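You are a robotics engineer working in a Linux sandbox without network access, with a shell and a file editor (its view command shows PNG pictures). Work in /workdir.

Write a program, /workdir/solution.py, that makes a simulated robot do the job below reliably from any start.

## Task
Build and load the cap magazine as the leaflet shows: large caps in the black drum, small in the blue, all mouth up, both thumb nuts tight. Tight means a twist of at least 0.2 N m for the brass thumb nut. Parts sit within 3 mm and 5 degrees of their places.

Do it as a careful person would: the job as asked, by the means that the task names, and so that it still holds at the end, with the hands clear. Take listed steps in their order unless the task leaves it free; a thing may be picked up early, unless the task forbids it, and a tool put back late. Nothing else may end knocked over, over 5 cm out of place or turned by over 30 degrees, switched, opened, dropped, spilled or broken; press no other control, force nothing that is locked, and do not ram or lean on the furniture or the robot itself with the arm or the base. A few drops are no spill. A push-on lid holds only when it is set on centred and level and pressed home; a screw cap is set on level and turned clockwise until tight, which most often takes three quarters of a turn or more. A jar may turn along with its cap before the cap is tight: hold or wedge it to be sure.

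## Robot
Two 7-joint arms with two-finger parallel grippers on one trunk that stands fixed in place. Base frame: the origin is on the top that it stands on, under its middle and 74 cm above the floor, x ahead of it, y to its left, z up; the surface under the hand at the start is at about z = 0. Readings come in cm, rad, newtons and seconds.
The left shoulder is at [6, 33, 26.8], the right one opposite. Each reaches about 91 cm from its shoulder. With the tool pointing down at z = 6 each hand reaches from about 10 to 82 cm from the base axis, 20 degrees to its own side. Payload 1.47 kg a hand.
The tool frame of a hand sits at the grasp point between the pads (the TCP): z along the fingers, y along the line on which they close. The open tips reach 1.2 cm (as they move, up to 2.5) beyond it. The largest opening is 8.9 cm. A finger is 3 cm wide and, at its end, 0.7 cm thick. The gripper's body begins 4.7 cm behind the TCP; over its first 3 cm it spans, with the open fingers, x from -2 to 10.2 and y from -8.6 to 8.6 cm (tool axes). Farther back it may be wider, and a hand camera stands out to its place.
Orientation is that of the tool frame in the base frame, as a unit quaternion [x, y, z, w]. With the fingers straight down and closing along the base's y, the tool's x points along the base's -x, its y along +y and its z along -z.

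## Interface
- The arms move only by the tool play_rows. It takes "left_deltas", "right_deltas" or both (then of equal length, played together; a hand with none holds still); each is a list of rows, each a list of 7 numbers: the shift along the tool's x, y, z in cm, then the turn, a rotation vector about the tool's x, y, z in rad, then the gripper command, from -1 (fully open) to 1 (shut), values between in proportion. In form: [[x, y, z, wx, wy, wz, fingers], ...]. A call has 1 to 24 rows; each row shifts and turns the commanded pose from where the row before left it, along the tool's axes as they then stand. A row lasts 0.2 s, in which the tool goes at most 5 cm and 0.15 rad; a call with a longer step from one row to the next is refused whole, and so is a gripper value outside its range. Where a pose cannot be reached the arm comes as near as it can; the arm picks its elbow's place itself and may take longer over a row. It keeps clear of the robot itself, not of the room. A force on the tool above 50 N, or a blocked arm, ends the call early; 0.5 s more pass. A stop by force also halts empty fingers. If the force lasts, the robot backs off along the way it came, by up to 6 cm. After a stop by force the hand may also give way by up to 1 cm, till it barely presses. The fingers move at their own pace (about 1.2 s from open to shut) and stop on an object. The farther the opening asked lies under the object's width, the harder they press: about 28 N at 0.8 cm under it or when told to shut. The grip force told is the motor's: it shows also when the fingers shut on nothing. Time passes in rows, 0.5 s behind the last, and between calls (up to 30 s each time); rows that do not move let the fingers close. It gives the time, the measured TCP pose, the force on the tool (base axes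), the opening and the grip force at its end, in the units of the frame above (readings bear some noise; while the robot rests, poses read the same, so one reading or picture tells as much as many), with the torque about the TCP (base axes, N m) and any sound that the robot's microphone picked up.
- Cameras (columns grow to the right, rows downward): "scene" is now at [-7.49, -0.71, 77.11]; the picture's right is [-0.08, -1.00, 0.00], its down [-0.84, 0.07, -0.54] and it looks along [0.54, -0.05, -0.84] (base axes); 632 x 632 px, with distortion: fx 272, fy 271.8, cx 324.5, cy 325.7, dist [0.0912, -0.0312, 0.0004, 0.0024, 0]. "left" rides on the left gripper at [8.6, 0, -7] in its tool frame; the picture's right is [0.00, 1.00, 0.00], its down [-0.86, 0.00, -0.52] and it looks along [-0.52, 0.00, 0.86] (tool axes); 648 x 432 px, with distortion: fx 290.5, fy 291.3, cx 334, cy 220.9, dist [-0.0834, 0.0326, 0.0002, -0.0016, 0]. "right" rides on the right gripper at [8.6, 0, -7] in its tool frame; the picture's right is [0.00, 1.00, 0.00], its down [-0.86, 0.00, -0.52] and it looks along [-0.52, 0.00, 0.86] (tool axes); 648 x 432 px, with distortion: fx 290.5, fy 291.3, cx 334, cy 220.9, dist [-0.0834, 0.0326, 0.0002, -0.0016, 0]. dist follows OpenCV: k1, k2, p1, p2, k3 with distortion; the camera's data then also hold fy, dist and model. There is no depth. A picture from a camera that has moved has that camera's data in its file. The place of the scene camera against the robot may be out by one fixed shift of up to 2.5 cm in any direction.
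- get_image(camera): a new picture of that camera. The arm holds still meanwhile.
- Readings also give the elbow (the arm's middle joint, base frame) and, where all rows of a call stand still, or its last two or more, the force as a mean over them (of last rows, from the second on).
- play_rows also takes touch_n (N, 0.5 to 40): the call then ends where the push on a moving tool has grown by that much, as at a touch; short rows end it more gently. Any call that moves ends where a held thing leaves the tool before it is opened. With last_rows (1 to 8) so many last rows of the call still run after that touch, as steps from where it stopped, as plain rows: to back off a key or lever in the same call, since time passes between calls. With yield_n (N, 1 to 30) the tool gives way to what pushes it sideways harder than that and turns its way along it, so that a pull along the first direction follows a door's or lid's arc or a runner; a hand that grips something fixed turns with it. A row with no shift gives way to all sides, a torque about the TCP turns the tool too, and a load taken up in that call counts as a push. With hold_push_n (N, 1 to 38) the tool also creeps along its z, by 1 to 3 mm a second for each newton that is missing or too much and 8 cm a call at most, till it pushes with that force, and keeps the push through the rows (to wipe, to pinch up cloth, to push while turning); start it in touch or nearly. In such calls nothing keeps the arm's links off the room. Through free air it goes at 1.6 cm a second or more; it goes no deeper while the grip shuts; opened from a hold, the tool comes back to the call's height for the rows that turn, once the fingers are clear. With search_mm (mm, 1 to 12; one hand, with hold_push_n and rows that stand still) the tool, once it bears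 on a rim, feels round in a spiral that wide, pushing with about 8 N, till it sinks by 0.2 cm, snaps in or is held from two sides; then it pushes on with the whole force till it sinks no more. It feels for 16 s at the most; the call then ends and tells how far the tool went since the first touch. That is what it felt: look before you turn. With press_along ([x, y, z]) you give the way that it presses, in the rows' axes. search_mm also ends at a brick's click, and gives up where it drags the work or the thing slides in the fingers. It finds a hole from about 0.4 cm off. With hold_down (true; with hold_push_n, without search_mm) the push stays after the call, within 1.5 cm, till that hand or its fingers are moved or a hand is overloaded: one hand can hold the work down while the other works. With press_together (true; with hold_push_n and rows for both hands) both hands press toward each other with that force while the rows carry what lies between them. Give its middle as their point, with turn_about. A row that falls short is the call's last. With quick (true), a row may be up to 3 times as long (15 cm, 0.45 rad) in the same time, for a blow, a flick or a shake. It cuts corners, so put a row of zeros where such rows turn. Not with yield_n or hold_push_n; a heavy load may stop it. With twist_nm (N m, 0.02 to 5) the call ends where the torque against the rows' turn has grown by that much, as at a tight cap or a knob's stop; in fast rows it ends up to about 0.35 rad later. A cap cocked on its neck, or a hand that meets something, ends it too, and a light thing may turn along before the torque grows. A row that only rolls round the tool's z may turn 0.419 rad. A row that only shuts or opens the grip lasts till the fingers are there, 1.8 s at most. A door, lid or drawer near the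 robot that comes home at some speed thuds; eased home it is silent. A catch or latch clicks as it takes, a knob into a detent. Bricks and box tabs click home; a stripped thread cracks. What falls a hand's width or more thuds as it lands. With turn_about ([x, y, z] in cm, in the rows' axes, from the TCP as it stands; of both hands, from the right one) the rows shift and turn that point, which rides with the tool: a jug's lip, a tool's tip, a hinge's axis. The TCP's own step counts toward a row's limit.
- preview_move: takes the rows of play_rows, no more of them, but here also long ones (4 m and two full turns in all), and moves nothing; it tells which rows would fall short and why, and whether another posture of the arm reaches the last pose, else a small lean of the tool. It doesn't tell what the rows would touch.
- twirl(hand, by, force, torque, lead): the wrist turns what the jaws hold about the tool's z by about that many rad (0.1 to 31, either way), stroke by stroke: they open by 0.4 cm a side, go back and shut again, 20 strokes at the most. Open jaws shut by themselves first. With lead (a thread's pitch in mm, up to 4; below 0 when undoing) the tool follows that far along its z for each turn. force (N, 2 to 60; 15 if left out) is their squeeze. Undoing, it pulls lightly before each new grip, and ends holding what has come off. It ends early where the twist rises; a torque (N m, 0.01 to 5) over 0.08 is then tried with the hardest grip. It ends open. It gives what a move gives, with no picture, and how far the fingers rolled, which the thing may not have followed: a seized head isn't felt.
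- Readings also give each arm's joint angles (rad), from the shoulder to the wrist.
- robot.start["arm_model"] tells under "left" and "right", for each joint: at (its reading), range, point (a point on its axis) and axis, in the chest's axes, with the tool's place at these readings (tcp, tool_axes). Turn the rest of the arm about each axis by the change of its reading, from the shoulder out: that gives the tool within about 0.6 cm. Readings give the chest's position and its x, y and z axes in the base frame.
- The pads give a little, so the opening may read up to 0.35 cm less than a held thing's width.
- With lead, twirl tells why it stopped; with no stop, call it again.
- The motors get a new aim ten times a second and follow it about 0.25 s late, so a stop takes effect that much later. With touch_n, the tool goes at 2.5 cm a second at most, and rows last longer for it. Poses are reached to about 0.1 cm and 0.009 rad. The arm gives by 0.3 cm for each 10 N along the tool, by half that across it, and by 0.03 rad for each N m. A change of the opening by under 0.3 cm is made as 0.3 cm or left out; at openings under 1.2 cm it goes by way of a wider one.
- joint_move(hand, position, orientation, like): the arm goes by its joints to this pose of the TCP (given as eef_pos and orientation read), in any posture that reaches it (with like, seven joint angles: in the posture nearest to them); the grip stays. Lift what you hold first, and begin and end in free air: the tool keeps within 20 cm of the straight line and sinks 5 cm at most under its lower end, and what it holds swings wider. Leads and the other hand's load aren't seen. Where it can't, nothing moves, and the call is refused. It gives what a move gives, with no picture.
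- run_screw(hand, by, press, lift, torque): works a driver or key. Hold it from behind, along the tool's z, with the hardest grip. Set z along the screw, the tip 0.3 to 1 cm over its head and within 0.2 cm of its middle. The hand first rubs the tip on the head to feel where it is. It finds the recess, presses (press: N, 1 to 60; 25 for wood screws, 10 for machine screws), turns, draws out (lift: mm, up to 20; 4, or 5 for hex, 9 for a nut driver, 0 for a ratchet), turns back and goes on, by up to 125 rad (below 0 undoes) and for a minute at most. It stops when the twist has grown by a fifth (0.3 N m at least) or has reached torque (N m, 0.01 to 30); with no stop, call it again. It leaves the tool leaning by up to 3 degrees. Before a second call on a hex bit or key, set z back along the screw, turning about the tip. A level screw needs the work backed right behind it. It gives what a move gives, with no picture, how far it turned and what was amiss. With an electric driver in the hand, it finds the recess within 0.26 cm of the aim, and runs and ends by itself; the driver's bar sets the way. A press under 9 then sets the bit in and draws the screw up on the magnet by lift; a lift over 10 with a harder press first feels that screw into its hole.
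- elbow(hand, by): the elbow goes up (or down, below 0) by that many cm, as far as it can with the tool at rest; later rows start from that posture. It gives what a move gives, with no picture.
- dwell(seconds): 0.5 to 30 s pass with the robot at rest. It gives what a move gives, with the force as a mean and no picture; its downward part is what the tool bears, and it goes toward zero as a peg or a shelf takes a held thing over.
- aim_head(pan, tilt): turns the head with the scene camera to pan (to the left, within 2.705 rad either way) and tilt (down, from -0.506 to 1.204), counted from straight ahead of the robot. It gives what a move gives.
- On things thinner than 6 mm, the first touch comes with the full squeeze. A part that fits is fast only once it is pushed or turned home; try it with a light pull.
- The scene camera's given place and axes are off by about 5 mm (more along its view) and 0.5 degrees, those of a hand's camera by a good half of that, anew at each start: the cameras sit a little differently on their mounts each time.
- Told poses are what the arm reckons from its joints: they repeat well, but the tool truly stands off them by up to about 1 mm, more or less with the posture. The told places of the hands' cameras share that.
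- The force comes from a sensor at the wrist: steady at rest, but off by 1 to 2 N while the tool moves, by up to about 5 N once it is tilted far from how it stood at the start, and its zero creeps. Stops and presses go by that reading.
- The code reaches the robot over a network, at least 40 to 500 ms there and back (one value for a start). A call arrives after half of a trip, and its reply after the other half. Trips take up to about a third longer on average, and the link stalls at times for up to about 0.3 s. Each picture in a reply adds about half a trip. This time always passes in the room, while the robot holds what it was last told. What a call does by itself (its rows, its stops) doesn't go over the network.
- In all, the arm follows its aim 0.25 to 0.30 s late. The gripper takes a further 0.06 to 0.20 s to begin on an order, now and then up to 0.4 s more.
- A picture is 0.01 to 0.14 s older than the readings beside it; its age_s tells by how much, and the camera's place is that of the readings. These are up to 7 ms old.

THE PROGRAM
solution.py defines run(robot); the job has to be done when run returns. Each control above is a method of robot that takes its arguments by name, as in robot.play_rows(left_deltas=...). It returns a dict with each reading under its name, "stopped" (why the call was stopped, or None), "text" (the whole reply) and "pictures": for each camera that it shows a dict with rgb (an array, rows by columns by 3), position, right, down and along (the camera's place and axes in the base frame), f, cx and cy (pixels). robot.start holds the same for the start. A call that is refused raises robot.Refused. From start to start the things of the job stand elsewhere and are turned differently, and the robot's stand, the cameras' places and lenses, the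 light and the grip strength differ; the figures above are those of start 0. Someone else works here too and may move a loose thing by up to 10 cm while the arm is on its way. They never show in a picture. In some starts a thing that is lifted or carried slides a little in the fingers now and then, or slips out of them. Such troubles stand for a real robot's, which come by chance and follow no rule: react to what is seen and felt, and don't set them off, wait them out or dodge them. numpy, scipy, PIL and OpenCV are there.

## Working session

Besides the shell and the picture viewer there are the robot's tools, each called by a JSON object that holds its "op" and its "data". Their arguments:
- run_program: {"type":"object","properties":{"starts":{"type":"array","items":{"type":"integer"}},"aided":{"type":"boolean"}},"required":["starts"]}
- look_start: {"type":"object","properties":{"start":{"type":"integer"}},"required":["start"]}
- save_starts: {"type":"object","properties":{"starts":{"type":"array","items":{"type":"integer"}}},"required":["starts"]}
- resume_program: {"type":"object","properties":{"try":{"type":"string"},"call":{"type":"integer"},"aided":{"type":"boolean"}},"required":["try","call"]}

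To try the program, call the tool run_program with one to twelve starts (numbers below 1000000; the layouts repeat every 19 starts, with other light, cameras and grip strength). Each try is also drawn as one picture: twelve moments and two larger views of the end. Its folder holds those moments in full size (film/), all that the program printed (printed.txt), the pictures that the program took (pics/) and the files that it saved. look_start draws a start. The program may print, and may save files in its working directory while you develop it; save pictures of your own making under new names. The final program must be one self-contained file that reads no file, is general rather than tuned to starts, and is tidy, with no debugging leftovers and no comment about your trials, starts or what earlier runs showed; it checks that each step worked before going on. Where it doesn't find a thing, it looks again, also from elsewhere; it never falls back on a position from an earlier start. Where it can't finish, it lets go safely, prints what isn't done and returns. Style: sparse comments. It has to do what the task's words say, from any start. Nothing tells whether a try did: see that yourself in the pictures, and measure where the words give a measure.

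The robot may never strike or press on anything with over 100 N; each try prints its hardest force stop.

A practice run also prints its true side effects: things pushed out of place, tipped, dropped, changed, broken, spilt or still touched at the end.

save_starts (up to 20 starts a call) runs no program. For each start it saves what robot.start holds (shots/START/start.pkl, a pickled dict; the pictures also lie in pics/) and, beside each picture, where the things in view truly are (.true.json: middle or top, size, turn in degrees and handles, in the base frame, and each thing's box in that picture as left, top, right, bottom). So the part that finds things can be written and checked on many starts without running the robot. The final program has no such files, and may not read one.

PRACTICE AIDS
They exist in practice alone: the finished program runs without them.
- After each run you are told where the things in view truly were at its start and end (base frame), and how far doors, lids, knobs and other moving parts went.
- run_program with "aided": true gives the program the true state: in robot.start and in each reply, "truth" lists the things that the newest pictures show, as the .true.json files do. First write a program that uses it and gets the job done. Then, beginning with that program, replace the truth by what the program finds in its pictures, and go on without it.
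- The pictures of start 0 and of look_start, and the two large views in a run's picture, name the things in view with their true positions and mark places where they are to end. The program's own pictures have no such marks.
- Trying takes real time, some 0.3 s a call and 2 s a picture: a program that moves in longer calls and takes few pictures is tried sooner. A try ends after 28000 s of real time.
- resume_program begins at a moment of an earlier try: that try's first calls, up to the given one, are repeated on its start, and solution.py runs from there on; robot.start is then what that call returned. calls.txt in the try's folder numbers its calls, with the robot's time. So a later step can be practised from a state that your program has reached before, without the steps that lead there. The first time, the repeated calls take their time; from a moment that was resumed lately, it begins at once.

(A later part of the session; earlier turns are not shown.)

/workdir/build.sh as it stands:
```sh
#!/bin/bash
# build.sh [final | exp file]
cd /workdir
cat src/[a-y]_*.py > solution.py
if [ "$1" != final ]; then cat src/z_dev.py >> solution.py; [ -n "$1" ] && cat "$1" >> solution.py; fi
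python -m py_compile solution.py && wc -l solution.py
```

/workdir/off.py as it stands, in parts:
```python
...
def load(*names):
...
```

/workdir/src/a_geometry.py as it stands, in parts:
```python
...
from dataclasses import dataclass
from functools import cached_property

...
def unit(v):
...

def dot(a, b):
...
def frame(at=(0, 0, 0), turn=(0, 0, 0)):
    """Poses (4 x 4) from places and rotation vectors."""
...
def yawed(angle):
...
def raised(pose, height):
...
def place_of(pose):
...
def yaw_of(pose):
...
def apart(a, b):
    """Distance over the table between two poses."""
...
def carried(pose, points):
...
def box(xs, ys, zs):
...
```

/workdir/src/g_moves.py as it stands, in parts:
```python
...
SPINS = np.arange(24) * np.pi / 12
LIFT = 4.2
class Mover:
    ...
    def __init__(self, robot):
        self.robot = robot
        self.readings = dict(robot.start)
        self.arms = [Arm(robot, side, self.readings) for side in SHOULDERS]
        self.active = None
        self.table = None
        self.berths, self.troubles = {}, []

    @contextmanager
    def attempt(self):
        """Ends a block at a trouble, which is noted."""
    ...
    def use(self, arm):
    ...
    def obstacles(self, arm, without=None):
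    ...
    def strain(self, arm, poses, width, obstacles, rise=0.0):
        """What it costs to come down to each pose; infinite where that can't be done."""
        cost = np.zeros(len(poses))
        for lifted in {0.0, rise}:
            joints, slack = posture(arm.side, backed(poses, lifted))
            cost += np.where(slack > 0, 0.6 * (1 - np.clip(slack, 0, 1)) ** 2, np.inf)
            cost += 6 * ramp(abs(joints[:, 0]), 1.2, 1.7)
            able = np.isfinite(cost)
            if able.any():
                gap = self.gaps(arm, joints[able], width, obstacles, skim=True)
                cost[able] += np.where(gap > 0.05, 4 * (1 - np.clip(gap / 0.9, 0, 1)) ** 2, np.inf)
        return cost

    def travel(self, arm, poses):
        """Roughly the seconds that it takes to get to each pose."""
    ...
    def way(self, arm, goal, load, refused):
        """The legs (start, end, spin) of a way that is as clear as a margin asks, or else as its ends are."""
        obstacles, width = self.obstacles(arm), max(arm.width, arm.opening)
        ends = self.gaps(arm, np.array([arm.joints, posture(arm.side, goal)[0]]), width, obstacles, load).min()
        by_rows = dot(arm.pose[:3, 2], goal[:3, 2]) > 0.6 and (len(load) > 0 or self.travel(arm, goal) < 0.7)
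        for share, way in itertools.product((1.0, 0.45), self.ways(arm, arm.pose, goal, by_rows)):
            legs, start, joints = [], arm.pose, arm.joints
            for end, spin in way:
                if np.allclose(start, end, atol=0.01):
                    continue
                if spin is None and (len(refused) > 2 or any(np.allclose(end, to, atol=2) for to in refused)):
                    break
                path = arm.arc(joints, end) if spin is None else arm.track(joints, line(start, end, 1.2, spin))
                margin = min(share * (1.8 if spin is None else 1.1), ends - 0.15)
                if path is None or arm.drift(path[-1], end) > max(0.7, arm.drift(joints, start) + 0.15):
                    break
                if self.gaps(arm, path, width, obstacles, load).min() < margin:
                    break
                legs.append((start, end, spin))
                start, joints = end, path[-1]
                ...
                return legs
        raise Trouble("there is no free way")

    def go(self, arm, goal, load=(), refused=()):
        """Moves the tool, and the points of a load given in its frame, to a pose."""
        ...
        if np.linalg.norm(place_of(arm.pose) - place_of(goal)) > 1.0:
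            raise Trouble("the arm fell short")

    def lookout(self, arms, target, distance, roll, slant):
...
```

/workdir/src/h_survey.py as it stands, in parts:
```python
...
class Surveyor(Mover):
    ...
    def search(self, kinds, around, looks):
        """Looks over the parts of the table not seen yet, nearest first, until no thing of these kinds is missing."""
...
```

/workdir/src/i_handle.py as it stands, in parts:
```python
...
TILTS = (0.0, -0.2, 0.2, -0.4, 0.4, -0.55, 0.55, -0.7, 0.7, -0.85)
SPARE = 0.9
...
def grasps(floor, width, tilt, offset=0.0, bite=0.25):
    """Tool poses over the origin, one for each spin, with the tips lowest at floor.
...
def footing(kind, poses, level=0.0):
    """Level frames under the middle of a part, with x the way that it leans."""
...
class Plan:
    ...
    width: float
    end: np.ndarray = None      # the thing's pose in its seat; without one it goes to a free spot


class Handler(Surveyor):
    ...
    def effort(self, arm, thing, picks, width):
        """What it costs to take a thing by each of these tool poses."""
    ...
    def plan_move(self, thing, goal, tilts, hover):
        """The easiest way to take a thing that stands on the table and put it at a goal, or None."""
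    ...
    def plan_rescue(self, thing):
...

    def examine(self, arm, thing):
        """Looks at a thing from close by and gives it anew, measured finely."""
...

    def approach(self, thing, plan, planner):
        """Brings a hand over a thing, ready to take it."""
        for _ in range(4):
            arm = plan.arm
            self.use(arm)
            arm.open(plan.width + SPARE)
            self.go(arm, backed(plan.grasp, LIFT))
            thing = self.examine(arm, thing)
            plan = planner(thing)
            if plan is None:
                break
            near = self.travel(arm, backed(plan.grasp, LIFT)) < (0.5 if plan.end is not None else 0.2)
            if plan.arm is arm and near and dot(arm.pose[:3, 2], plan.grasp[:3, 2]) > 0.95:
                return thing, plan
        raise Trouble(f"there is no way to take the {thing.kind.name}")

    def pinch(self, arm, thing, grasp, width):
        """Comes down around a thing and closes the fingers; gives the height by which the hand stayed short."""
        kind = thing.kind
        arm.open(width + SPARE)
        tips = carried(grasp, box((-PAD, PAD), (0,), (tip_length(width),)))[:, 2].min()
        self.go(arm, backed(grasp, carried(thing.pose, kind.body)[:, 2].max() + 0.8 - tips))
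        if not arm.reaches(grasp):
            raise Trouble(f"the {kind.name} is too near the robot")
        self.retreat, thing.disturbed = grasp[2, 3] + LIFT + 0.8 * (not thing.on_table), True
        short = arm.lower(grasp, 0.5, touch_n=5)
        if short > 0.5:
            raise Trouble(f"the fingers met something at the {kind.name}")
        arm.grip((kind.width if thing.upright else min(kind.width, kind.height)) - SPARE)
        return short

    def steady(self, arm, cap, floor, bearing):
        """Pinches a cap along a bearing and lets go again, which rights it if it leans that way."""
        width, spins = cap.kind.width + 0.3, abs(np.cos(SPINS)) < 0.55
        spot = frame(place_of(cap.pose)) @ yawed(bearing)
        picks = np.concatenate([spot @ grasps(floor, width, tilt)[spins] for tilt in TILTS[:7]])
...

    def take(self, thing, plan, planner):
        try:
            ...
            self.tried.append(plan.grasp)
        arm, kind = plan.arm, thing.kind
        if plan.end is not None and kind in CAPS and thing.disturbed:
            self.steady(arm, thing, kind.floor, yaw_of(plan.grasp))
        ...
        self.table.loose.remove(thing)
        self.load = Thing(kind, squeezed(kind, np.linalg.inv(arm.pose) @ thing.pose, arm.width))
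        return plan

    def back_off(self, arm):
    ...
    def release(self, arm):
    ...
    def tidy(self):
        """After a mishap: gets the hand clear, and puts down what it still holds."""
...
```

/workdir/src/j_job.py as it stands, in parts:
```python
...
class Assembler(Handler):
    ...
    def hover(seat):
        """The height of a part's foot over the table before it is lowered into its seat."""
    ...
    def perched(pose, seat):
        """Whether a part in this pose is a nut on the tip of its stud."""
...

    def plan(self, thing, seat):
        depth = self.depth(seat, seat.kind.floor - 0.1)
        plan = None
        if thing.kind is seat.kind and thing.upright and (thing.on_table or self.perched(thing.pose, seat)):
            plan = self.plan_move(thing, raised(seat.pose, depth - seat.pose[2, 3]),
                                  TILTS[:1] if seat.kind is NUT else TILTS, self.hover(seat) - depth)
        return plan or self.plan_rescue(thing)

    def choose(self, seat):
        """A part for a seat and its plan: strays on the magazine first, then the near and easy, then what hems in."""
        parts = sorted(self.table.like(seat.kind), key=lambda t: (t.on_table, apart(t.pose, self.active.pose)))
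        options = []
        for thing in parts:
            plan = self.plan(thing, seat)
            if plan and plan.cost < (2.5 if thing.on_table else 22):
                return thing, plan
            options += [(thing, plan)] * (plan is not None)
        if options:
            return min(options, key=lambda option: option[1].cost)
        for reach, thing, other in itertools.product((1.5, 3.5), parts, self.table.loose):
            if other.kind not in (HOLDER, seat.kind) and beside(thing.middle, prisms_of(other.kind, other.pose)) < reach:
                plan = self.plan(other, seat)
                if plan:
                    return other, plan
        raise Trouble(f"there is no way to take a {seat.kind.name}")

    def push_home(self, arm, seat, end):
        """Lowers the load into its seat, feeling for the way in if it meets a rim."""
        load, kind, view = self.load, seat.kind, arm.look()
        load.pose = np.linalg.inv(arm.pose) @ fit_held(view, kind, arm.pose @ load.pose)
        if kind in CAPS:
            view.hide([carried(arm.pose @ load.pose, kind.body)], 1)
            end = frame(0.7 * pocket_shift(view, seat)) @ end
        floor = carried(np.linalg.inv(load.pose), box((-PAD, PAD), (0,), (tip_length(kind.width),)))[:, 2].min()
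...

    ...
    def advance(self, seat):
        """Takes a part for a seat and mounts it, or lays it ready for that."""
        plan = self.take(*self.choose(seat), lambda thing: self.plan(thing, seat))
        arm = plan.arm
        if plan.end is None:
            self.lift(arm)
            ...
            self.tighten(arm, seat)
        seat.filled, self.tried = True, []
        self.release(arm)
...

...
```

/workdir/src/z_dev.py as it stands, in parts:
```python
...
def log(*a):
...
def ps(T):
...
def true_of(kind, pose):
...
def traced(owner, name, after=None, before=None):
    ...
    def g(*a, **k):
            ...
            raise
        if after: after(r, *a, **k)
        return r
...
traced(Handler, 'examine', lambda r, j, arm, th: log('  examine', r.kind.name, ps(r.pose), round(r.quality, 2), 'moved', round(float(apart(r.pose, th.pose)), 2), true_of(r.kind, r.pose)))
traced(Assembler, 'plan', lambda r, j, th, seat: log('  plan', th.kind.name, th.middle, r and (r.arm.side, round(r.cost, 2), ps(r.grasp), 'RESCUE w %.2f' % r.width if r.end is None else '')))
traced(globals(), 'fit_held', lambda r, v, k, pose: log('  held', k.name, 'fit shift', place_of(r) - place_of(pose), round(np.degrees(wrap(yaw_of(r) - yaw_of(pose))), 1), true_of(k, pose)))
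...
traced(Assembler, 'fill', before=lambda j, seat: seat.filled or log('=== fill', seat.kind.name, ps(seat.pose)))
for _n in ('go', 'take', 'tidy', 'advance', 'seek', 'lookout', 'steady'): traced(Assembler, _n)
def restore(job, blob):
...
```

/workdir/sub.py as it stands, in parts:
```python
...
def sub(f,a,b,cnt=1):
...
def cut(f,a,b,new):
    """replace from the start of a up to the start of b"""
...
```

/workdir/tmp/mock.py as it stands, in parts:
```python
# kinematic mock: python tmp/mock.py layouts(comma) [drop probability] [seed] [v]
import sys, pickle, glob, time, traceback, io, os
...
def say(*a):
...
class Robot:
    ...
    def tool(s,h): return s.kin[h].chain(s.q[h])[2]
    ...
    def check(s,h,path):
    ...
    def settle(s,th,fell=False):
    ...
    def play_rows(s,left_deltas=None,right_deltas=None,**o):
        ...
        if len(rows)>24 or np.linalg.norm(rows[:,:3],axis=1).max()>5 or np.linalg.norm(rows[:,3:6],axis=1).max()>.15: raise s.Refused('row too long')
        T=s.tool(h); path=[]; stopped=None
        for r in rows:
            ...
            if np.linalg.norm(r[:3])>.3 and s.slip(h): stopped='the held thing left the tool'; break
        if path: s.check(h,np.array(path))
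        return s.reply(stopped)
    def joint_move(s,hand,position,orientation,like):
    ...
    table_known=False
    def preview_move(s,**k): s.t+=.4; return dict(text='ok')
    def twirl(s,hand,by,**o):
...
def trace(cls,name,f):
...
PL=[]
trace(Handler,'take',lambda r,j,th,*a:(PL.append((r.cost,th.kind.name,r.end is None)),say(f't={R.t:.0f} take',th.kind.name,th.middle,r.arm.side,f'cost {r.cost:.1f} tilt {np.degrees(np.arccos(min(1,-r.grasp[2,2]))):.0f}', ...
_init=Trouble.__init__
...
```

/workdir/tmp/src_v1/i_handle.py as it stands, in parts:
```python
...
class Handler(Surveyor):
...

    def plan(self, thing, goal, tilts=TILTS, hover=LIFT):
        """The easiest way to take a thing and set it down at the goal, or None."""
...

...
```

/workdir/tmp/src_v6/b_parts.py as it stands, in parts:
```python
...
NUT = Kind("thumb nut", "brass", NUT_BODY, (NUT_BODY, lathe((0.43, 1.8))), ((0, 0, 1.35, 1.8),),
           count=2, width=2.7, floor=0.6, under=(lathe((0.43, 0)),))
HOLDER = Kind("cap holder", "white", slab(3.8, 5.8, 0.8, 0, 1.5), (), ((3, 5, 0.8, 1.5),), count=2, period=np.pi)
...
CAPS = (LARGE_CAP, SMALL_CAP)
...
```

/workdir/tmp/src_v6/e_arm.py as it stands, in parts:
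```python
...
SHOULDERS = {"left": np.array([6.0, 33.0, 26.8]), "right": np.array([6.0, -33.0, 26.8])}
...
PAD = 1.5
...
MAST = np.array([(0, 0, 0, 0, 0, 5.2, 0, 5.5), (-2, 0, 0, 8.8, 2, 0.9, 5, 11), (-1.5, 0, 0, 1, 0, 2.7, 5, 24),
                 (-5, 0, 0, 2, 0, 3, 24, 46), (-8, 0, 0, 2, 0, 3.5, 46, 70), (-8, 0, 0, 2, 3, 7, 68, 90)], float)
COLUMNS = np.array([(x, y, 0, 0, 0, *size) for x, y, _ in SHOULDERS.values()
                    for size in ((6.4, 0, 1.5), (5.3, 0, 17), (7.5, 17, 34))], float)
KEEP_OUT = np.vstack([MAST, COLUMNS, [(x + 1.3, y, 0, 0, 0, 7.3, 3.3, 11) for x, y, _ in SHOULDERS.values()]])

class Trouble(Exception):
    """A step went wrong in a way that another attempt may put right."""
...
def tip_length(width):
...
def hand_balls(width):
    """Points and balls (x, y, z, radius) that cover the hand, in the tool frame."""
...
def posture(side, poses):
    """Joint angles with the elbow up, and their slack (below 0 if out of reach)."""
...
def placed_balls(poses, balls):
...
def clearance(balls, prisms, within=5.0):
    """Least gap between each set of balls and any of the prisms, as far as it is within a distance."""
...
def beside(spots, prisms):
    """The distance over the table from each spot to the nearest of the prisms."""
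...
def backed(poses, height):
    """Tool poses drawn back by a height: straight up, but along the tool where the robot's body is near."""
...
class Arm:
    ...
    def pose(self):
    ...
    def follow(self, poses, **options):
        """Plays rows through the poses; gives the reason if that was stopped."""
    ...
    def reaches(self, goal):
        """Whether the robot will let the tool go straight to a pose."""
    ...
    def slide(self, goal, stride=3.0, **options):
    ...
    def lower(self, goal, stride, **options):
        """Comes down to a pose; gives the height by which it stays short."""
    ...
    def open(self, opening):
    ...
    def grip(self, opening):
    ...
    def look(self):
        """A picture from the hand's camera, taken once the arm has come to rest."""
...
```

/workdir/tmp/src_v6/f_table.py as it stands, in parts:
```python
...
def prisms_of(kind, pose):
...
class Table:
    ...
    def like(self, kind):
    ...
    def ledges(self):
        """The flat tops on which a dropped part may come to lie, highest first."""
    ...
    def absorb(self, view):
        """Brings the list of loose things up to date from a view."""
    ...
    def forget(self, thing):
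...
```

```bash
cd /workdir; cat > tmp/pr4.py <<'E'
import sys,re; sys.path.insert(0,'/workdir')
from off import *
from scipy.optimize import least_squares
np.set_printoptions(precision=2,suppress=True,linewidth=200)
D=[]
for f in ('runs/025_start1/probes.pkl','runs/030_start47/probes.pkl'):
    f=glob.glob(f[:8]+'*/probes.pkl')[0]
    for p in pickle.load(open(f,'rb')):
        side,tag,b,z,tilt,off,near,PP,t=p[:9]; w=p[9] if len(p)>9 else 3.6
        m=re.search(r'row 2: ([^;]*); short by ([\d.]+)',t)
        if tag!='own' or 'row 1:' in t or not m or 'body' not in m.group(1) or side=='left': continue
        T=PP[1].copy(); T[:3,3]+=unit(place_of(PP[0])-place_of(PP[1]))*float(m.group(2))
        D.append((T,w,b,z,tilt,off))
B=np.array([placed_balls(T,hand_balls(w)) for T,w,*_ in D]); I=np.array([d[1:] for d in D])
B[...,:2]-=SHOULDERS['right'][:2]
K=KEEP_OUT[[len(MAST)+3,len(MAST)+4,len(MAST)+5,-1]].copy(); K[:,:2]-=SHOULDERS['right'][:2]
g=clearance(B,K)
print(len(D),'present model',np.percentile(g,[0,5,25,50,75,95,100]))
for b in np.unique(I[:,1]):
    for o in np.unique(I[:,4]):
        s=(I[:,1]==b)&(I[:,4]==o)&(I[:,2]<6)
        if s.any(): print(b,o,s.sum(),np.percentile(g[s],[0,50,100]))
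pickle.dump((D,B,I),open('tmp/pr4.pkl','wb'))
E
python tmp/pr4.py
```

```text
466 present model [-1.64 -0.59 -0.24 -0.05  0.12  0.59  2.71]
-1.6 -0.5 5 [-0.63 -0.15  0.06]
-1.6 0.0 16 [-1.54 -0.28  0.2 ]
-1.6 0.5 5 [-0.63 -0.14 -0.  ]
-0.8 -1.3 6 [-0.09  0.01  0.03]
-0.8 -0.9 9 [-0.3  -0.13  0.06]
-0.8 -0.45 9 [-0.34 -0.12  0.1 ]
-0.8 0.0 9 [-0.29 -0.05  0.17]
-0.8 0.45 9 [-0.34 -0.05  0.06]
-0.8 0.9 9 [-0.21 -0.07  0.06]
-0.8 1.3 9 [0.06 0.46 0.48]
0.0 -0.5 5 [-0.03  0.04  0.27]
0.0 0.0 16 [-0.34  0.04  0.44]
0.0 0.5 5 [-0.03  0.04  0.24]
0.6 -1.3 18 [-0.24  0.45  0.6 ]
0.6 -0.9 18 [-0.24 -0.1   0.11]
0.6 -0.45 18 [-0.27  0.01  0.19]
0.6 0.0 18 [-0.25 -0.01  0.21]
0.6 0.45 18 [-0.27 -0.04  0.18]
0.6 0.9 18 [-0.18 -0.06  0.18]
0.6 1.3 18 [-0.35  0.04  0.16]
1.0 -0.5 5 [-0.27 -0.    0.25]
1.0 0.0 16 [-0.84 -0.09  0.23]
1.0 0.5 5 [-0.32 -0.05 -0.  ]
1.3 -1.3 9 [0.   0.2  0.38]
1.3 -0.9 9 [-0.42 -0.26 -0.05]
1.3 -0.45 9 [-0.54 -0.26 -0.05]
1.3 0.0 9 [-0.42 -0.25  0.03]
1.3 0.45 9 [-0.61 -0.24 -0.12]
1.3 0.9 6 [-0.53 -0.27 -0.13]
1.3 1.3 5 [0.7  0.97 0.97]
1.9 -1.3 9 [-0.02  0.19  0.45]
1.9 -0.9 9 [0.5  0.71 1.24]
1.9 -0.45 9 [0.12 0.33 0.46]
1.9 0.0 3 [0.52 0.72 1.03]
1.9 0.45 3 [0.44 0.8  0.86]
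1.9 0.9 3 [1.24 1.6  1.77]
1.9 1.3 3 [2.63 2.71 2.71]
```

```bash
cd /workdir; cat > tmp/pr5.py <<'E'
import sys,re; sys.path.insert(0,'/workdir')
from off import *
from scipy.optimize import least_squares
np.set_printoptions(precision=2,suppress=True,linewidth=200)
D,B,I=pickle.load(open('tmp/pr4.pkl','rb'))
s=(I[:,2]<11)&(abs(I[:,4])<1)
B,I=B[s],I[s]
def gap(x):
    out=[]
    for cx,cy,r,lo in x.reshape(-1,4):
        a=np.hypot(B[...,0]-cx,B[...,1]-cy)-r; b=np.maximum(B[...,2]-11,lo-B[...,2])
        out.append((np.hypot(np.maximum(a,0),np.maximum(b,0))+np.minimum(np.maximum(a,b),0)-B[...,3]).min(-1))
    return np.min(out,0)
for x0 in ([1.3,0,7.3,3.3,-1.5,2,5.8,3],[1.3,0,7.3,3.3,-2.5,3,4.5,2]):
    r=least_squares(gap,np.array(x0,float),loss='soft_l1',f_scale=.2); g=gap(r.x)
    print(r.x,np.percentile(g,[0,5,25,50,75,95,100]))
for b in np.unique(I[:,1]):
    for z in np.unique(I[:,2]):
        s=(I[:,1]==b)&(I[:,2]==z)
        if s.any() and z<7: print(b,z,s.sum(),np.percentile(g[s],[0,50,100]))
E
python tmp/pr5.py; python - <<'E'
import sys; sys.path.insert(0,'/workdir')
from off import *
L=pickle.load(open('/workdir/tmp/layouts.pkl','rb'))
for n in range(19):
    for k,P in L[n]['things']:
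        p=place_of(P)
        for h,S in SHOULDERS.items():
            d=p[:2]-S[:2]
            if np.hypot(*d)<14.5: print(n,k,p[:2].round(1),h,'r %.1f bearing %.2f'%(np.hypot(*d),np.arctan2(d[1],d[0])))
        if np.hypot(*p[:2])<13.5: print(n,k,p[:2].round(1),'mast')
E
```

```text
[ 1.68 -0.01  6.85  3.04 -3.18  0.12  6.98  3.17] [-0.68 -0.15 -0.06  0.    0.06  0.14  1.13]
[ 1.69 -0.01  6.85  3.05 -3.3   0.08  6.95  2.96] [-0.68 -0.15 -0.06  0.01  0.06  0.14  1.  ]
-1.6 2.5 6 [-0.14 -0.01  1.  ]
-1.6 3.5 15 [-0.24  0.02  0.39]
-1.6 5.0 5 [-0.12 -0.02  0.18]
-1.6 6.5 6 [-0.14 -0.04  0.08]
-0.8 3.0 15 [-0.13 -0.01  0.11]
-0.8 3.5 15 [-0.18  0.04  0.13]
-0.8 5.5 15 [-0.13 -0.09  0.09]
0.0 2.5 6 [-0.15  0.18  0.73]
0.0 3.5 15 [-0.08  0.04  0.17]
0.0 5.0 5 [-0.04 -0.    0.06]
0.0 6.5 6 [-0.04 -0.01  0.06]
0.6 3.0 30 [-0.19 -0.01  0.13]
0.6 3.5 30 [-0.17  0.02  0.15]
0.6 5.5 30 [-0.14 -0.03  0.1 ]
1.0 2.5 6 [-0.1   0.04  0.51]
1.0 3.5 15 [-0.    0.03  0.11]
1.0 5.0 5 [0.01 0.05 0.05]
1.0 6.5 6 [0.01 0.04 0.05]
1.3 3.0 14 [-0.13 -0.01  0.2 ]
1.3 3.5 14 [-0.18  0.04  0.2 ]
1.3 5.5 14 [-0.15 -0.06  0.07]
1.9 3.0 9 [-0.21 -0.07  0.14]
1.9 3.5 9 [-0.07  0.01  0.05]
1.9 5.5 9 [-0.08  0.04  0.14]
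1 small cap [ 18.2 -28.4] right r 13.0 bearing 0.36
1 large cap [7.6 8.4] mast
1 thumb nut [  5.7 -41.5] right r 8.5 bearing -1.60
2 thumb nut [ 19.4 -33.2] right r 13.5 bearing -0.01
2 small cap [ 11.  -20.7] right r 13.3 bearing 1.18
3 thumb nut [13.4  0. ] mast
3 large cap [19.3 29.6] left r 13.8 bearing -0.25
3 small cap [ 11.2 -23.8] right r 10.5 bearing 1.06
6 large cap [8.4 1.3] mast
7 small cap [ 9.5 -6.5] mast
7 large cap [19.9 32.6] left r 13.9 bearing -0.03
10 small cap [ 12.8 -24.9] right r 10.6 bearing 0.87
11 large cap [12.9 -2.8] mast
12 large cap [ 6.8 10.7] mast
12 large cap [ 0.6 12.4] mast
12 small cap [  2.6 -24.4] right r 9.2 bearing 1.94
15 small cap [ 10.2 -24.7] right r 9.3 bearing 1.10
15 small cap [ 16.5 -25.8] right r 12.8 bearing 0.60
15 large cap [10.5 -3.5] mast
15 large cap [15.6 28.5] left r 10.6 bearing -0.44
16 thumb nut [11.6  5.3] mast
16 large cap [10.7 22.3] left r 11.6 bearing -1.16
16 large cap [17.9 36.1] left r 12.3 bearing 0.26
17 small cap [ 16.8 -31.5] right r 10.9 bearing 0.14
17 small cap [ 18.9 -36. ] right r 13.2 bearing -0.23
18 small cap [ 15.6 -38.3] right r 11.0 bearing -0.50
```

```bash
cd /workdir; cat sub.py; cat tmp/mk.sh; cat tmp/drop_body.py
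```

```text
import os; os.chdir('/workdir')
def sub(f,a,b,cnt=1):
    f='src/'+[x for x in os.listdir('src') if x.startswith(f+'_')][0] if len(f)==1 else f
    s=open(f).read(); assert a in s,(f,a); open(f,'w').write(s.replace(a,b,cnt))
def cut(f,a,b,new):
    """replace from the start of a up to the start of b"""
    f='src/'+[x for x in os.listdir('src') if x.startswith(f+'_')][0] if len(f)==1 else f
    s=open(f).read(); i=s.index(a); j=s.index(b,i+1) if b else len(s); open(f,'w').write(s[:i]+new+s[j:])
mk () {  # mk RUN CALL "body"
 ( python tmp/mk_resume.py $1 $2; cat tmp/drop_body.py; echo "def body(job):"; echo "    S = job.table.seats"; echo "    $3"; echo "def run(robot):"; echo "    harness(robot, body, BLOB)" ) > tmp/e_res.py; ./build.sh tmp/e_res.py
}
def with_drops(job, script):
    """script: {kind: [(dx,dy,dz), ...]} in bench axes; drops the load there in place of mounting it"""
    push = job.push_home
    def hook(arm, seat, end):
        if not script.get(seat.kind) or (arm.pose @ job.load.pose)[2, 3] < job.hover(seat) - 0.4:
            return push(arm, seat, end)
        off = job.table.bench[:3, :3] @ script[seat.kind].pop(0)
        if np.linalg.norm(off) > 0: arm.slide(frame(off) @ arm.pose, 2.0)
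        arm.grip(arm.width + 1.6); arm.follow(np.array([arm.pose] * 4)); job.retreat = arm.pose[2, 3]
        arm.call('get_image', camera=arm.side) if False else None
        log('  DROPPING', seat.kind.name, off); job.load = None; job.table.doubt(place_of(arm.pose), 14)
        raise Trouble('scripted drop')
    job.push_home = hook
def torque_curve(job, seat):
    arm = job.active
    pose = raised(frame(place_of(seat.pose)), 3.2) @ hand_down(yaw_of(arm.pose))
    pose = min((pose @ yawed(a) for a in SPINS), key=lambda p: abs(posture(arm.side, p)[0][6]))
    arm.open(4.0); job.go(arm, raised(pose, 4.5)); arm.lower(pose, 0.5, touch_n=5); arm.grip(0.0)
    def show(tag): log('   ', tag, 'yaw %.1f' % np.degrees(yaw_of(arm.pose)), 'torque', arm.readings[arm.side + '_wrist_torque'], 'gf', arm.readings[arm.side + '_gripper_force'])
    show('gripped')
    for i in range(8):
        arm.call('play_rows', **{arm.side + '_deltas': [[0, 0, 0, 0, 0, 0.012, 1]]}); show('tighten')
        if abs(arm.readings[arm.side + '_wrist_torque'][2]) > 0.3: break
    for i in range(22):
        arm.call('play_rows', **{arm.side + '_deltas': [[0, 0, 0, 0, 0, -0.015 if i < 12 else -0.06, 1]]}); show('undo')
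    arm.grip(4.0); job.retreat = raised(arm.pose, 5); job.back_off(arm)
def invert(job, seat):
    """has the program turn a nut over, by telling it the wrong way up"""
    G = globals(); old = G['refine']; FLIP = frame((0, 0, NUT.height)) @ pitched(np.pi)
    G['refine'] = lambda v, t: (lambda p, s: (p @ FLIP, s))(*old(v, t))
    choose = job.choose
    def pick(seat):
        t = min(job.table.like(NUT), key=lambda t: (t.upright, apart(t.pose, job.active.pose)))
        if t.upright: t.pose = t.pose @ FLIP
        return t, job.plan(t, seat)
    job.choose = pick
    for i in range(2):
        try: job.advance(seat)
        except Trouble as e: log('  invert trouble', e); job.tidy()
    G['refine'] = old; job.choose = choose
    log('  INVERTED', [(t.middle, t.pose[2, 2]) for t in job.table.like(NUT)])
    t = min(job.table.like(NUT), key=lambda t: apart(t.pose, job.active.pose))
    job.table.loose = [x for x in job.table.loose if x.kind is not NUT] + [Thing(NUT, frame(t.middle * (1, 1, 0)))]
def nudge(job, seat, direction, amount):
    arm = job.active; k = seat.kind
    picks = (frame(place_of(seat.pose)) @ yawed(direction) @ grasps(k.height - 0.35, k.width, 0.0))[[6, 18]]
    cost = job.effort(arm, seat, picks, k.width)
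    if not np.isfinite(cost).any(): return
    g = picks[cost.argmin()]
    arm.open(k.width + SPARE); job.go(arm, raised(g, 2.5)); arm.lower(g, 0.5, touch_n=5)
    d = np.array([np.cos(direction), np.sin(direction), 0])
    arm.slide(frame(d * (0.45 + amount)) @ g, 0.25, touch_n=4); arm.slide(g, 0.5); arm.slide(raised(g, 4.5), 2)
def survey_leans(job):
    for drum in job.table.seats[:2]:
        for roll in (-2.1, 0, 2.1):
            job.view_of([job.active], place_of(drum.pose) + 2.2 * UP, 15, roll, 0.3)
            log('  tilts', [(t['centre'], t['tilt']) for t in job.robot.truth if t['tilt']])
def lean_trial(job):
    rng = np.random.default_rng(1)
    survey_leans(job)
    for amounts in ((0.12, 0.25), (0.2, 0.4)):
        for seat in job.table.seats[2:14]:
            if rng.random() < 0.75:
                d, a = rng.uniform(0, 6.28), rng.uniform(*amounts); log('  nudge', place_of(seat.pose), round(np.degrees(d)), round(a, 2)); nudge(job, seat, d, a)
        survey_leans(job)
```

```bash
cd /workdir; python - <<'E'
from sub import *
sub('e',"KEEP_OUT = np.vstack([MAST, COLUMNS, [(x + 1.3, y, 0, 0, 0, 7.3, 3.3, 11) for x, y, _ in SHOULDERS.values()]])",
"""KEEP_OUT = np.vstack([MAST, COLUMNS, [(x + ahead, y, 0, 0, 0, 6.95, 3.05, 11)
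                                      for x, y, _ in SHOULDERS.values() for ahead in (1.7, -3.2)]])""")
sub('g',"        self.berths, self.troubles = {}, []\n","        self.berths, self.troubles = {}, []\n        self.barred = []        # tool poses that turned out to be out of reach\n")
sub('g',"""            joints, slack = posture(arm.side, backed(poses, lifted))
""","""            joints, slack = posture(arm.side, backed(poses, lifted))
            for barred in self.barred:
                cost += 15 * np.exp(-(((backed(poses, lifted) - barred) * (4, 4, 4, 1)) ** 2).sum((1, 2)))
""")
sub('g',"""        raise Trouble("there is no free way")
""","""        self.barred.append(goal)
        raise Trouble("there is no free way")
""")
sub('g',"""            raise Trouble("the arm fell short")
""","""            self.barred.append(goal)
            raise Trouble("the arm fell short")
""")
sub('i',"""            raise Trouble(f"the {kind.name} is too near the robot")
""","""            self.barred.append(grasp)
            raise Trouble(f"the {kind.name} is too near the robot")
""")
sub('i',"""    end: np.ndarray = None      # the thing's pose in its seat; without one it goes to a free spot
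""","""    end: np.ndarray = None      # the thing's pose in its seat; without one it goes to a free spot
    shift: np.ndarray = None    # the way that the hand drags it, if it can't be gripped
""")
sub('i',"    def examine(self, arm, thing):",'''    def plan_drag(self, thing):
        """A way to draw a part into the open with the closed finger tips on top of it; lying, it rolls half as far."""
        kind, lying, best = thing.kind, abs(thing.pose[2, 2]) < 0.5, None
        body, around = carried(thing.pose, kind.shell), self.table.obstacles(thing)
        top, around = footing(kind, thing.pose, body[:, 2].max()), around[around[:, 7] > thing.bottom + 0.3]
        ways = yawed(SPINS)[:, :3, 0]
        stances = [(0.0, offset) for offset in (0.0, -0.6, 0.6, -1.1, 1.1)]
        stances += [(tilt, np.copysign(1.4, tilt)) for tilt in TILTS[1:7]]
        for (tilt, offset), sense in itertools.product(stances, (-1, 1)):
            behind = 0.25 if tilt else PAD - 0.1 - sense * offset
            lengths = sense * np.minimum(3, 2 * behind / (abs(ways[:, 1:2]) * lying + 1e-6))
            shifts, gains = lengths * ways @ top[:3, :3].T, lengths * ways * (1, 1 - lying / 2, 0) @ top[:3, :3].T
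            room = np.array([beside(body + share * gains[:, None], around).min(-1) for share in (0, 0.3, 1)])
            bias = np.where(room.min(0) > min(room[0, 0], 0.3) - 0.15, 6 / (0.5 + room[2].clip(0)), np.inf)
            poses = top @ grasps(0.0, 0.0, tilt, offset)
            for arm in self.arms if best is None or bias.min() < best.cost else ():
                cost = bias + 4 * abs(tilt) + self.effort(arm, thing, poses, -SPARE)
                cost += self.strain(arm, frame(shifts) @ poses, 0.0, self.obstacles(arm, thing))
                if cost.min() < (best.cost if best else np.inf):
                    best = Plan(cost.min(), arm, poses[cost.argmin()], -SPARE, shift=shifts[cost.argmin()])
        return best

    def examine(self, arm, thing):''')
cut('i',"    def approach(self","    def pinch(self",'''    def approach(self, thing, plan, planner):
        """Brings a hand over a thing, ready to take it."""
        try:
            for _ in range(4):
                arm = plan.arm
                self.use(arm)
                arm.open(plan.width + SPARE)
                self.go(arm, backed(plan.grasp, LIFT))
                thing = self.examine(arm, thing)
                anew = planner(thing)
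                if anew is None:
                    break
                plan = anew
                near = self.travel(arm, backed(plan.grasp, LIFT)) < (0.5 if plan.end is not None else 0.2)
                if plan.arm is arm and near and dot(arm.pose[:3, 2], plan.grasp[:3, 2]) > 0.95:
                    return thing, plan
            raise Trouble(f"there is no way to take the {thing.kind.name}")
        finally:
            self.tried.append(plan.grasp)

    def descend(self, arm, thing, goal, width):
        """Comes down around or onto a thing; gives the height by which the hand stayed short."""
        arm.open(width + SPARE)
        tips = carried(goal, box((-PAD, PAD), (0,), (tip_length(width),)))[:, 2].min()
        self.go(arm, backed(goal, carried(thing.pose, thing.kind.body)[:, 2].max() + 0.8 - tips))
        if not arm.reaches(goal):
            self.barred.append(goal)
            raise Trouble(f"the {thing.kind.name} is too near the robot")
        self.retreat, thing.disturbed = goal[2, 3] + LIFT + 0.8 * (not thing.on_table), True
        short = arm.lower(goal, 0.5, touch_n=5)
        if short > 0.5:
            raise Trouble(f"the fingers met something at the {thing.kind.name}")
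        return short

''')
cut('i',"    def pinch(self","    def steady(self",'''    def pinch(self, arm, thing, grasp, width):
        short, kind = self.descend(arm, thing, grasp, width), thing.kind
        arm.grip((kind.width if thing.upright else min(kind.width, kind.height)) - SPARE)
        return short

    def drag(self, thing, plan):
        arm = plan.arm
        self.descend(arm, thing, plan.grasp, plan.width)
        arm.follow(np.array([arm.pose] * 4), hold_push_n=4)
        arm.slide(frame(plan.shift) @ arm.pose, 0.4, hold_push_n=4)
        self.release(arm)
        thing.pose, thing.quality = frame(plan.shift / 2) @ thing.pose, 0.0
        self.table.absorb(arm.look())

''')
cut('i',"    def take(self","        arm, kind = plan.arm, thing.kind\n        if plan.end is not None and kind in CAPS","    def take(self, thing, plan):\n")
sub('i',"""arm.pose) @ thing.pose, arm.width))
        return plan
""","""arm.pose) @ thing.pose, arm.width))
""")
cut('j',"    def plan(self","    def push_home",'''    def plan(self, thing, seat):
        depth = self.depth(seat, seat.kind.floor - 0.1)
        move = None
        if thing.kind is seat.kind and thing.upright and (thing.on_table or self.perched(thing.pose, seat)):
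            move = self.plan_move(thing, raised(seat.pose, depth - seat.pose[2, 3]),
                                  TILTS[:1] if seat.kind is NUT else TILTS, self.hover(seat) - depth)
        rescue = None if move and move.cost < 15 else self.plan_rescue(thing)
        return min(filter(None, (move, rescue)), key=lambda plan: plan.cost, default=None)

    def choose(self, seat):
        """A thing to take next, its plan and its planner.

        Strays on the magazine come first, then the near and easy parts, then what hems them in; dragging comes last.
        """
        table, planner = self.table, partial(self.plan, seat=seat)
        parts = sorted(table.like(seat.kind), key=lambda t: (t.on_table, apart(t.pose, self.active.pose)))
        options = [(-20 * (not thing.on_table), thing, planner) for thing in parts]
        for reach, other in itertools.product((1.5, 3.5), table.loose):
            near = any(beside(thing.middle, prisms_of(other.kind, other.pose)) < reach for thing in parts)
            options += [(20 + 2 * reach, other, planner)] * (near and other.kind not in (HOLDER, seat.kind))
        options += [(36, thing, self.plan_drag) for thing in parts if not seat.kind.period]
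        least, best = np.inf, None
        for bias, thing, planner in options:
            plan = planner(thing) if least > max(bias, 0) + 2.5 else None
            if plan and bias + plan.cost < least:
                least, best = bias + plan.cost, (thing, plan, planner)
        if best is None:
            for thing in parts:
                table.forget(thing)
            raise Trouble(f"there is no way to take a {seat.kind.name}")
        return best

''')
sub('j',"""        plan = self.take(*self.choose(seat), lambda thing: self.plan(thing, seat))
        arm = plan.arm
""","""        thing, plan = self.approach(*self.choose(seat))
        if plan.shift is not None:
            self.drag(thing, plan)
            return
        arm = plan.arm
        self.take(thing, plan)
""")
sub('j',"seat.filled, self.tried = True, []","seat.filled, self.tried, self.barred = True, [], []")
sub('a',"from functools import cached_property","from functools import cached_property, partial")
sub('z',"for _n in ('go', 'take',","traced(Handler, 'plan_drag', lambda r, j, th: log('  plan drag', th.kind.name, th.middle, th.pose[:3, 2], r and (r.arm.side, round(r.cost, 2), ps(r.grasp), r.shift)))\ntraced(Handler, 'drag', lambda r, j, th, p: log('  dragged', true_of(th.kind, th.pose)))\nfor _n in ('go', 'approach', 'choose', 'take',")
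sub('z',"traced(Assembler, 'plan', lambda r, j, th, seat: log(","traced(Assembler, 'plan', lambda r, j, th, seat=None: log(")
sub('z',"        if after: after(r, *a, **k)","        if after: after(r, *a, **k)")
# mock
sub('tmp/mock.py',"trace(Handler,'take',lambda r,j,th,*a:(PL.append","trace(Handler,'drag',lambda r,j,th,p:(PL.append((p.cost,'drag',True)),say('   DRAG',th.middle,p.arm.side,p.shift,f'cost {p.cost:.1f} tilt {np.degrees(np.arccos(min(1,-p.grasp[2,2]))):.0f}')))\ntrace(Handler,'take',lambda _,j,th,r:(PL.append")
sub('tmp/mock.py',"        if path: s.check(h,np.array(path))\n","""        if 'hold_push_n' in o and s.w[h]<.2:
            for th in list(s.world.loose):
                if np.linalg.norm((carried(T0,[(0,0,2.5)])[0]-th.middle)[:2])<1.6 and not th.kind.period:
                    d=(place_of(T)-place_of(T0))*(1,1,0); ax=th.pose[:3,2]
                    if abs(ax[2])<.5: d=(d+ax*dot(d,ax))/2
                    th.pose=frame(d)@th.pose
                    if th.bottom>1 and beside(th.middle,s.world.ledges())>0: s.world.loose.remove(th); s.settle(th,True)
        elif path: s.check(h,np.array(path))
""")
sub('tmp/mock.py',"        T=s.tool(h); path=[]; stopped=None","        T0=T=s.tool(h); path=[]; stopped=None")
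sub('tmp/mock.py',"    def preview_move(s,**k): s.t+=.4; return dict(text='ok')","""    def preview_move(s,left_deltas=None,right_deltas=None):
        s.t+=.4; h='left' if left_deltas else 'right'; r=np.array(left_deltas or right_deltas)[0]; T=s.tool(h)@frame(r[:3],r[3:6])
        return dict(text='fall short' if clearance(placed_balls(T,hand_balls(s.w[h]))[None],KEEP_OUT[-4:])[0]<float(os.environ.get('FUSS',.15)) else 'ok')""")
E
grep -n "plan = None\|def take" -A3 src/i_handle.py | head -20; (python -u tmp/mock.py 12 0 0 v | tail -12; FUSS=0.7 python -u tmp/mock.py 12 0 0 v | tail -22) > tmp/m1.txt 2>&1 & (python -u tmp/mock.py 18,4,15 0.2 1 v | grep -E "DROP|DRAG|trouble|OK|FAIL") > tmp/m2.txt 2>&1; wait; cat tmp/m1.txt; cut -c1-250 tmp/m2.txt
```

```text
213:    def take(self, thing, plan):
214-        arm, kind = plan.arm, thing.kind
215-        if plan.end is not None and kind in CAPS and thing.disturbed:
216-            self.steady(arm, thing, kind.floor, yaw_of(plan.grasp))
t=216 take small cap [ 21.45 -15.95   0.8 ] left cost 1.4 tilt 11 
t=233 take small cap [17.79 -5.82  0.8 ] left cost 1.3 tilt 11 
t=250 take small cap [19.27 -9.53  0.8 ] left cost 0.9 tilt 11 
t=266 take small cap [ 17.86 -13.4    0.8 ] left cost 2.1 tilt 23 
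t=286 take small cap [ 45.42 -25.12   0.8 ] left cost 0.9 tilt 0 
t=313 take small cap [  2.64 -24.42   0.8 ] right cost 13.5 tilt 40 RESCUE 1.3
t=338 take small cap [ 10.95 -16.94   0.8 ] right cost 2.3 tilt 23 
   trouble: joint_move was refused: no way
t=396 take cover [42.93 -0.44  1.55] right cost 0.1 tilt 0 
t=413 take thumb nut [ 35.16 -33.72   0.9 ] right cost 0.3 tilt 0 
t=561 take thumb nut [12.64 -7.58  0.9 ] right cost 3.3 tilt 0 
12 OK   t=711 think=27 calls=292 takes=18 rescues=1 slant=2.2 maxcost=13.5 {} [] drops 0
t=150 take large cap [24.19 30.05  1.  ] right cost 2.3 tilt 23 
t=177 take large cap [ 6.84 10.71  1.  ] left cost 2.4 tilt 32 
t=197 take large cap [ 0.57 12.35  1.  ] left cost 4.3 tilt 40 
t=216 take small cap [ 21.45 -15.95   0.8 ] left cost 1.4 tilt 11 
t=233 take small cap [17.79 -5.82  0.8 ] left cost 1.3 tilt 11 
t=250 take small cap [19.27 -9.53  0.8 ] left cost 0.9 tilt 11 
t=266 take small cap [ 17.86 -13.4    0.8 ] left cost 2.1 tilt 23 
t=286 take small cap [ 45.42 -25.12   0.8 ] left cost 0.9 tilt 0 
   trouble: the small cap is too near the robot
   trouble: the small cap is too near the robot
   trouble: there is no free way
   trouble: the small cap is too near the robot
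   trouble: there is no free way
   trouble: the small cap is too near the robot
   trouble: the small cap is too near the robot
t=335 take small cap [  2.64 -24.42   0.8 ] right cost 39.4 tilt 32 RESCUE 1.3
t=364 take small cap [17.03  1.03  0.8 ] right cost 1.3 tilt 11 
   trouble: joint_move was refused: no way
t=419 take cover [42.93 -0.44  1.55] right cost 0.1 tilt 0 
t=437 take thumb nut [ 35.16 -33.72   0.9 ] right cost 0.3 tilt 0 
t=584 take thumb nut [12.64 -7.58  0.9 ] right cost 3.3 tilt 0 
12 OK   t=734 think=66 calls=309 takes=18 rescues=1 slant=2.2 maxcost=39.4 {'the small cap is too near the robot': 5, 'there is no free way': 2} [] drops 0
   DROP large cap [ 31.32 -23.15   2.2 ]
   trouble: the held thing left the tool
   DRAG [ 29.83 -23.32   2.2 ] right [-2.98 -0.34  0.  ] cost 2.3 tilt 0
   DROP small cap [ 40.19 -21.24   2.05]
   trouble: the held thing left the tool
   DROP small cap [44.28  5.35  0.65]
   trouble: the held thing left the tool
   DROP small cap [ 27.68 -18.97   0.65]
   trouble: the held thing left the tool
   DROP small cap [ 40.09 -20.06   2.05]
   trouble: the small cap has left the fingers
   trouble: joint_move was refused: no way
   DROP small cap [ 16.62 -39.94   0.65]
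   trouble: the held thing left the tool
   DROP small cap [ 37.86 -22.81   2.05]
   trouble: the held thing left the tool
   DROP small cap [ 36.84 -23.02   2.05]
   trouble: the held thing left the tool
   DROP small cap [ 19.85 -39.61   0.65]
   trouble: the held thing left the tool
   DROP small cap [ 47.7  -39.27   0.65]
   trouble: the held thing left the tool
   DRAG [ 26.24 -18.54   0.65] right [-2.88  0.86  0.  ] cost 3.4 tilt 11
   DRAG [ 38.33 -23.15   2.05] right [ 2.99 -0.26  0.  ] cost 5.4 tilt 0
   trouble: joint_move was refused: no way
   DROP thumb nut [ 19.57 -40.16   0.9 ]
   trouble: the held thing left the tool
18 OK   t=1252 think=150 calls=632 takes=44 rescues=21 slant=1.8 maxcost=15.5 {'the small cap has left the fingers': 1} [] drops 11
   DROP blue drum [ 44.79 -20.46   1.3 ]
   trouble: the held thing left the tool
   DROP large cap [40.66 -2.69  2.2 ]
   trouble: the large cap has left the fingers
   DROP small cap [40.75 -0.26  2.05]
   trouble: the small cap has left the fingers
   DROP small cap [41.11  2.28  2.05]
   trouble: the held thing left the tool
   DROP small cap [42.43 12.67  0.65]
   trouble: the held thing left the tool
   DROP small cap [ 35.51 -39.33   0.65]
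   trouble: the held thing left the tool
   DROP small cap [37.49 -3.    2.05]
   trouble: the held thing left the tool
   DROP small cap [ 25.86 -15.05   0.65]
   trouble: the held thing left the tool
   DROP small cap [39.43 11.82  0.65]
   trouble: the held thing left the tool
   DRAG [38.83 -2.32  2.05] right [2.67 1.36 0.  ] cost 5.0 tilt 0
4 OK   t=1159 think=106 calls=586 takes=39 rescues=15 slant=2.2 maxcost=11.8 {'the large cap has left the fingers': 1, 'the small cap has left the fingers': 1} [] drops 9
   DROP small cap [ 18.77 -21.95   0.65]
   trouble: the held thing left the tool
   DRAG [ 17.6  -22.88   0.65] right [-2.35 -1.86  0.  ] cost 4.9 tilt 32
15 OK   t=761 think=38 calls=325 takes=21 rescues=3 slant=2.2 maxcost=10.1 {} [] drops 1
```

```bash
cd /workdir; cat >> tmp/drop_body.py <<'E'
def drag_trial(job):
    tb = job.table; plain = tb.obstacles; extra = []
    tb.obstacles = lambda without=None: np.vstack([plain(without), *extra])
    caps = [t for t in tb.loose if t.kind in CAPS and abs(t.pose[2, 2]) < 0.5]
    log('  lying', [(t.kind.name, t.middle, t.pose[:3, 2]) for t in caps])
    spots = [t.middle for t in sorted(caps, key=lambda t: t.on_table)]
    for spot, phi in zip(spots, (None, None, 0, 90, 45, 180, 90, 120)):
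        t = min((t for t in tb.loose if t.kind in CAPS), key=lambda t: np.linalg.norm(t.middle - spot))
        extra.clear()
        if phi is not None:
            F = footing(t.kind, t.pose) @ yawed(np.radians(phi))
            reach = carried(np.linalg.inv(F) @ t.pose, t.kind.body)[:, 0].max()
            c = place_of(F @ frame((reach + 3.8, 0, 0))); extra.append([(c[0], c[1], yaw_of(F), 3, 5, .8, -1, 1.5)])
        with job.attempt():
            job.tidy()
            p = job.plan_drag(t)
            if p is None: continue
            t, p = job.approach(t, p, job.plan_drag)
            before = [x for x in job.robot.truth if 'weld' in x['name']]
            b = min(before, key=lambda x: np.linalg.norm(np.array(x['centre']) - t.middle))
            job.drag(t, p)
            a = min([x for x in job.robot.truth if 'weld' in x['name']], key=lambda x: np.linalg.norm(np.array(x['centre']) - b['centre']))
            log('  DRAGRESULT', phi, t.kind.name, 'axis', t.pose[:3, 2], 'shift', p.shift, 'moved', np.subtract(a['centre'], b['centre']), 'tilt', a['tilt'], 'tool tilt %.0f' % np.degrees(np.arccos(-p.grasp[2, 2] * .9999)))
    tb.obstacles = plain
E
cat tmp/mk_resume.py; source tmp/mk.sh; mk 012 201 "drag_trial(job)"
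```

```text
# mk_resume.py run look_call > blob line ; state as logged at that look
import sys; sys.path.insert(0,'/workdir')
from off import *
import base64, zlib
d=glob.glob(f'/workdir/runs/{sys.argv[1]}*')[0]; S=pickle.load(open(d+'/states.pkl','rb'))
n=max(k for k in S if k<=int(sys.argv[2])); s=dict(S[n]); s.pop('truth')
s['fix']={x['side']:(x.get('offset',np.eye(4)),x['mount']) for x in S.values()}
if 'seats' not in s: s['seats']=[(t.kind.name,t.pose,t.mouth,t.filled) for t in table_of(s).seats]
s['arm_model']=pickle.load(open('/workdir/shots/0/start.pkl','rb'))['arm_model']
print('BLOB =',repr(base64.b64encode(zlib.compress(pickle.dumps(s))).decode())); print(n,s['side'],file=sys.stderr)
2152 solution.py200 left
```

{"op": "resume_program", "data": {"try": "012_start13", "call": 201, "aided": true}}

```text
start 13: the program ran to its end; ended at 416 s after 1 calls; force stops 0; side effects: none; picture: runs/031_start13/film.png
truly, at the start (base frame, cm): black drum middle [71.5, -15.4, 1.3], turned -26.0 degrees; large weld cap middle [75.5, 21.6, 1.0], turned 26.0 degrees; large weld cap middle [81.7, -0.9, 1.0], turned 142.0 degrees; large weld cap middle [83.3, 20.4, 1.0], turned -82.0 degrees; large weld cap middle [62.4, 12.9, 1.0], turned -169.0 degrees; large weld cap middle [71.5, -0.7, 1.0], turned -151.0 degrees; large weld cap middle [61.2, 20.0, 1.0], turned -9.0 degrees; blue drum middle [29.0, 24.9, 1.3], turned -88.0 degrees; small weld cap middle [45.0, 10.6, 0.8], turned 56.0 degrees; small weld cap middle [18.9, 6.3, 0.8], turned 48.0 degrees; small weld cap middle [41.1, 10.8, 0.8], turned -49.0 degrees; small weld cap middle [62.0, 7.1, 0.8], turned -126.0 degrees; small weld cap middle [36.4, -16.2, 0.8], turned 11.0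 degrees; small weld cap middle [45.1, 16.0, 0.8], turned -175.0 degrees; clear cover middle [52.2, -16.4, 1.6], turned 178.0 degrees; brass thumb nut middle [67.6, 18.8, 0.9], turned 22.0 degrees
truly, at the end (base frame, cm): black drum middle [57.6, 0.0, 2.7], turned 1.0 degrees; large weld cap middle [67.5, 12.6, 0.8], turned 46.0 degrees; large weld cap middle [79.6, -2.2, 0.8], turned 119.0 degrees; large weld cap middle [83.3, 20.4, 1.0], turned -82.0 degrees; large weld cap middle [62.7, 14.5, 0.8], turned 171.0 degrees; large weld cap middle [71.1, -2.5, 0.8], turned 168.0 degrees; large weld cap middle [61.2, 20.0, 1.0], turned -9.0 degrees; blue drum middle [46.4, 0.0, 2.7], turned -120.0 degrees; small weld cap middle [47.6, 7.6, 0.6], turned 17.0 degrees; small weld cap middle [18.9, 6.3, 0.8], turned 48.0 degrees; small weld cap middle [51.4, -3.3, 2.0], turned 6.0 degrees; small weld cap middle [62.0, 7.1, 0.8], turned -126.0 degrees; small weld cap middle [35.7, -17.3, 0.6], turned -30.0 degrees; small weld cap middle [46.0, 14.2, 0.6], turned -129.0 degrees; clear cover middle [52.2, -16.4, 1.6], turned 178.0 degrees; brass thumb nut middle [70.2, 18.7, 0.9], turned 8.0 degrees
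Not done: a large cap is not mounted; a large cap is not mounted; a large cap is not mounted; a large cap is not mounted; a large cap is not mounted; a large cap is not mounted; a small cap is not mounted; a small cap is not mounted; a small cap is not mounted; a small cap is not mounted; a small cap is not mounted; a small cap is not mounted; a cover is not mounted; a thumb nut is not mounted; a thumb nut is not mounted. Last trouble: []
t 416.0 troubles {}
```

```bash
cd /workdir; cat runs/031_start13/printed.txt | tail -3 | cut -c1-300; cut -c1-250 runs/031_start13/log.txt | head -30
```

```text
Not done: a large cap is not mounted; a large cap is not mounted; a large cap is not mounted; a large cap is not mounted; a large cap is not mounted; a large cap is not mounted; a small cap is not mounted; a small cap is not mounted; a small cap is not mounted; a small cap is not mounted; a small ca
t 416.0 troubles {}
  lying []
[1] t=416.0 play_rows l n=2  [20.02 60.66 39.  ] yaw -117.0 tilt 0.2 w=8.79 gf=0.1 F=[0.4, -0.1, -0.2] q=[-0.3, -0.7, -0.5, 2.1, -0.3, 1.7, 0.3]  
```

```bash
cd /workdir; source tmp/mk.sh; mk 012 201 "tb = job.table; tb.loose = [t for t in tb.loose if t.kind not in CAPS]; [tb.absorb(job.view_of(job.arms, np.array(p), 26)) for p in ((52,-3,0),(44,12,0),(66,12,0),(75,-2,0),(36,-15,0),(52,-3,0))]; drag_trial(job)"
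```

```text
2152 solution.py200 left
```

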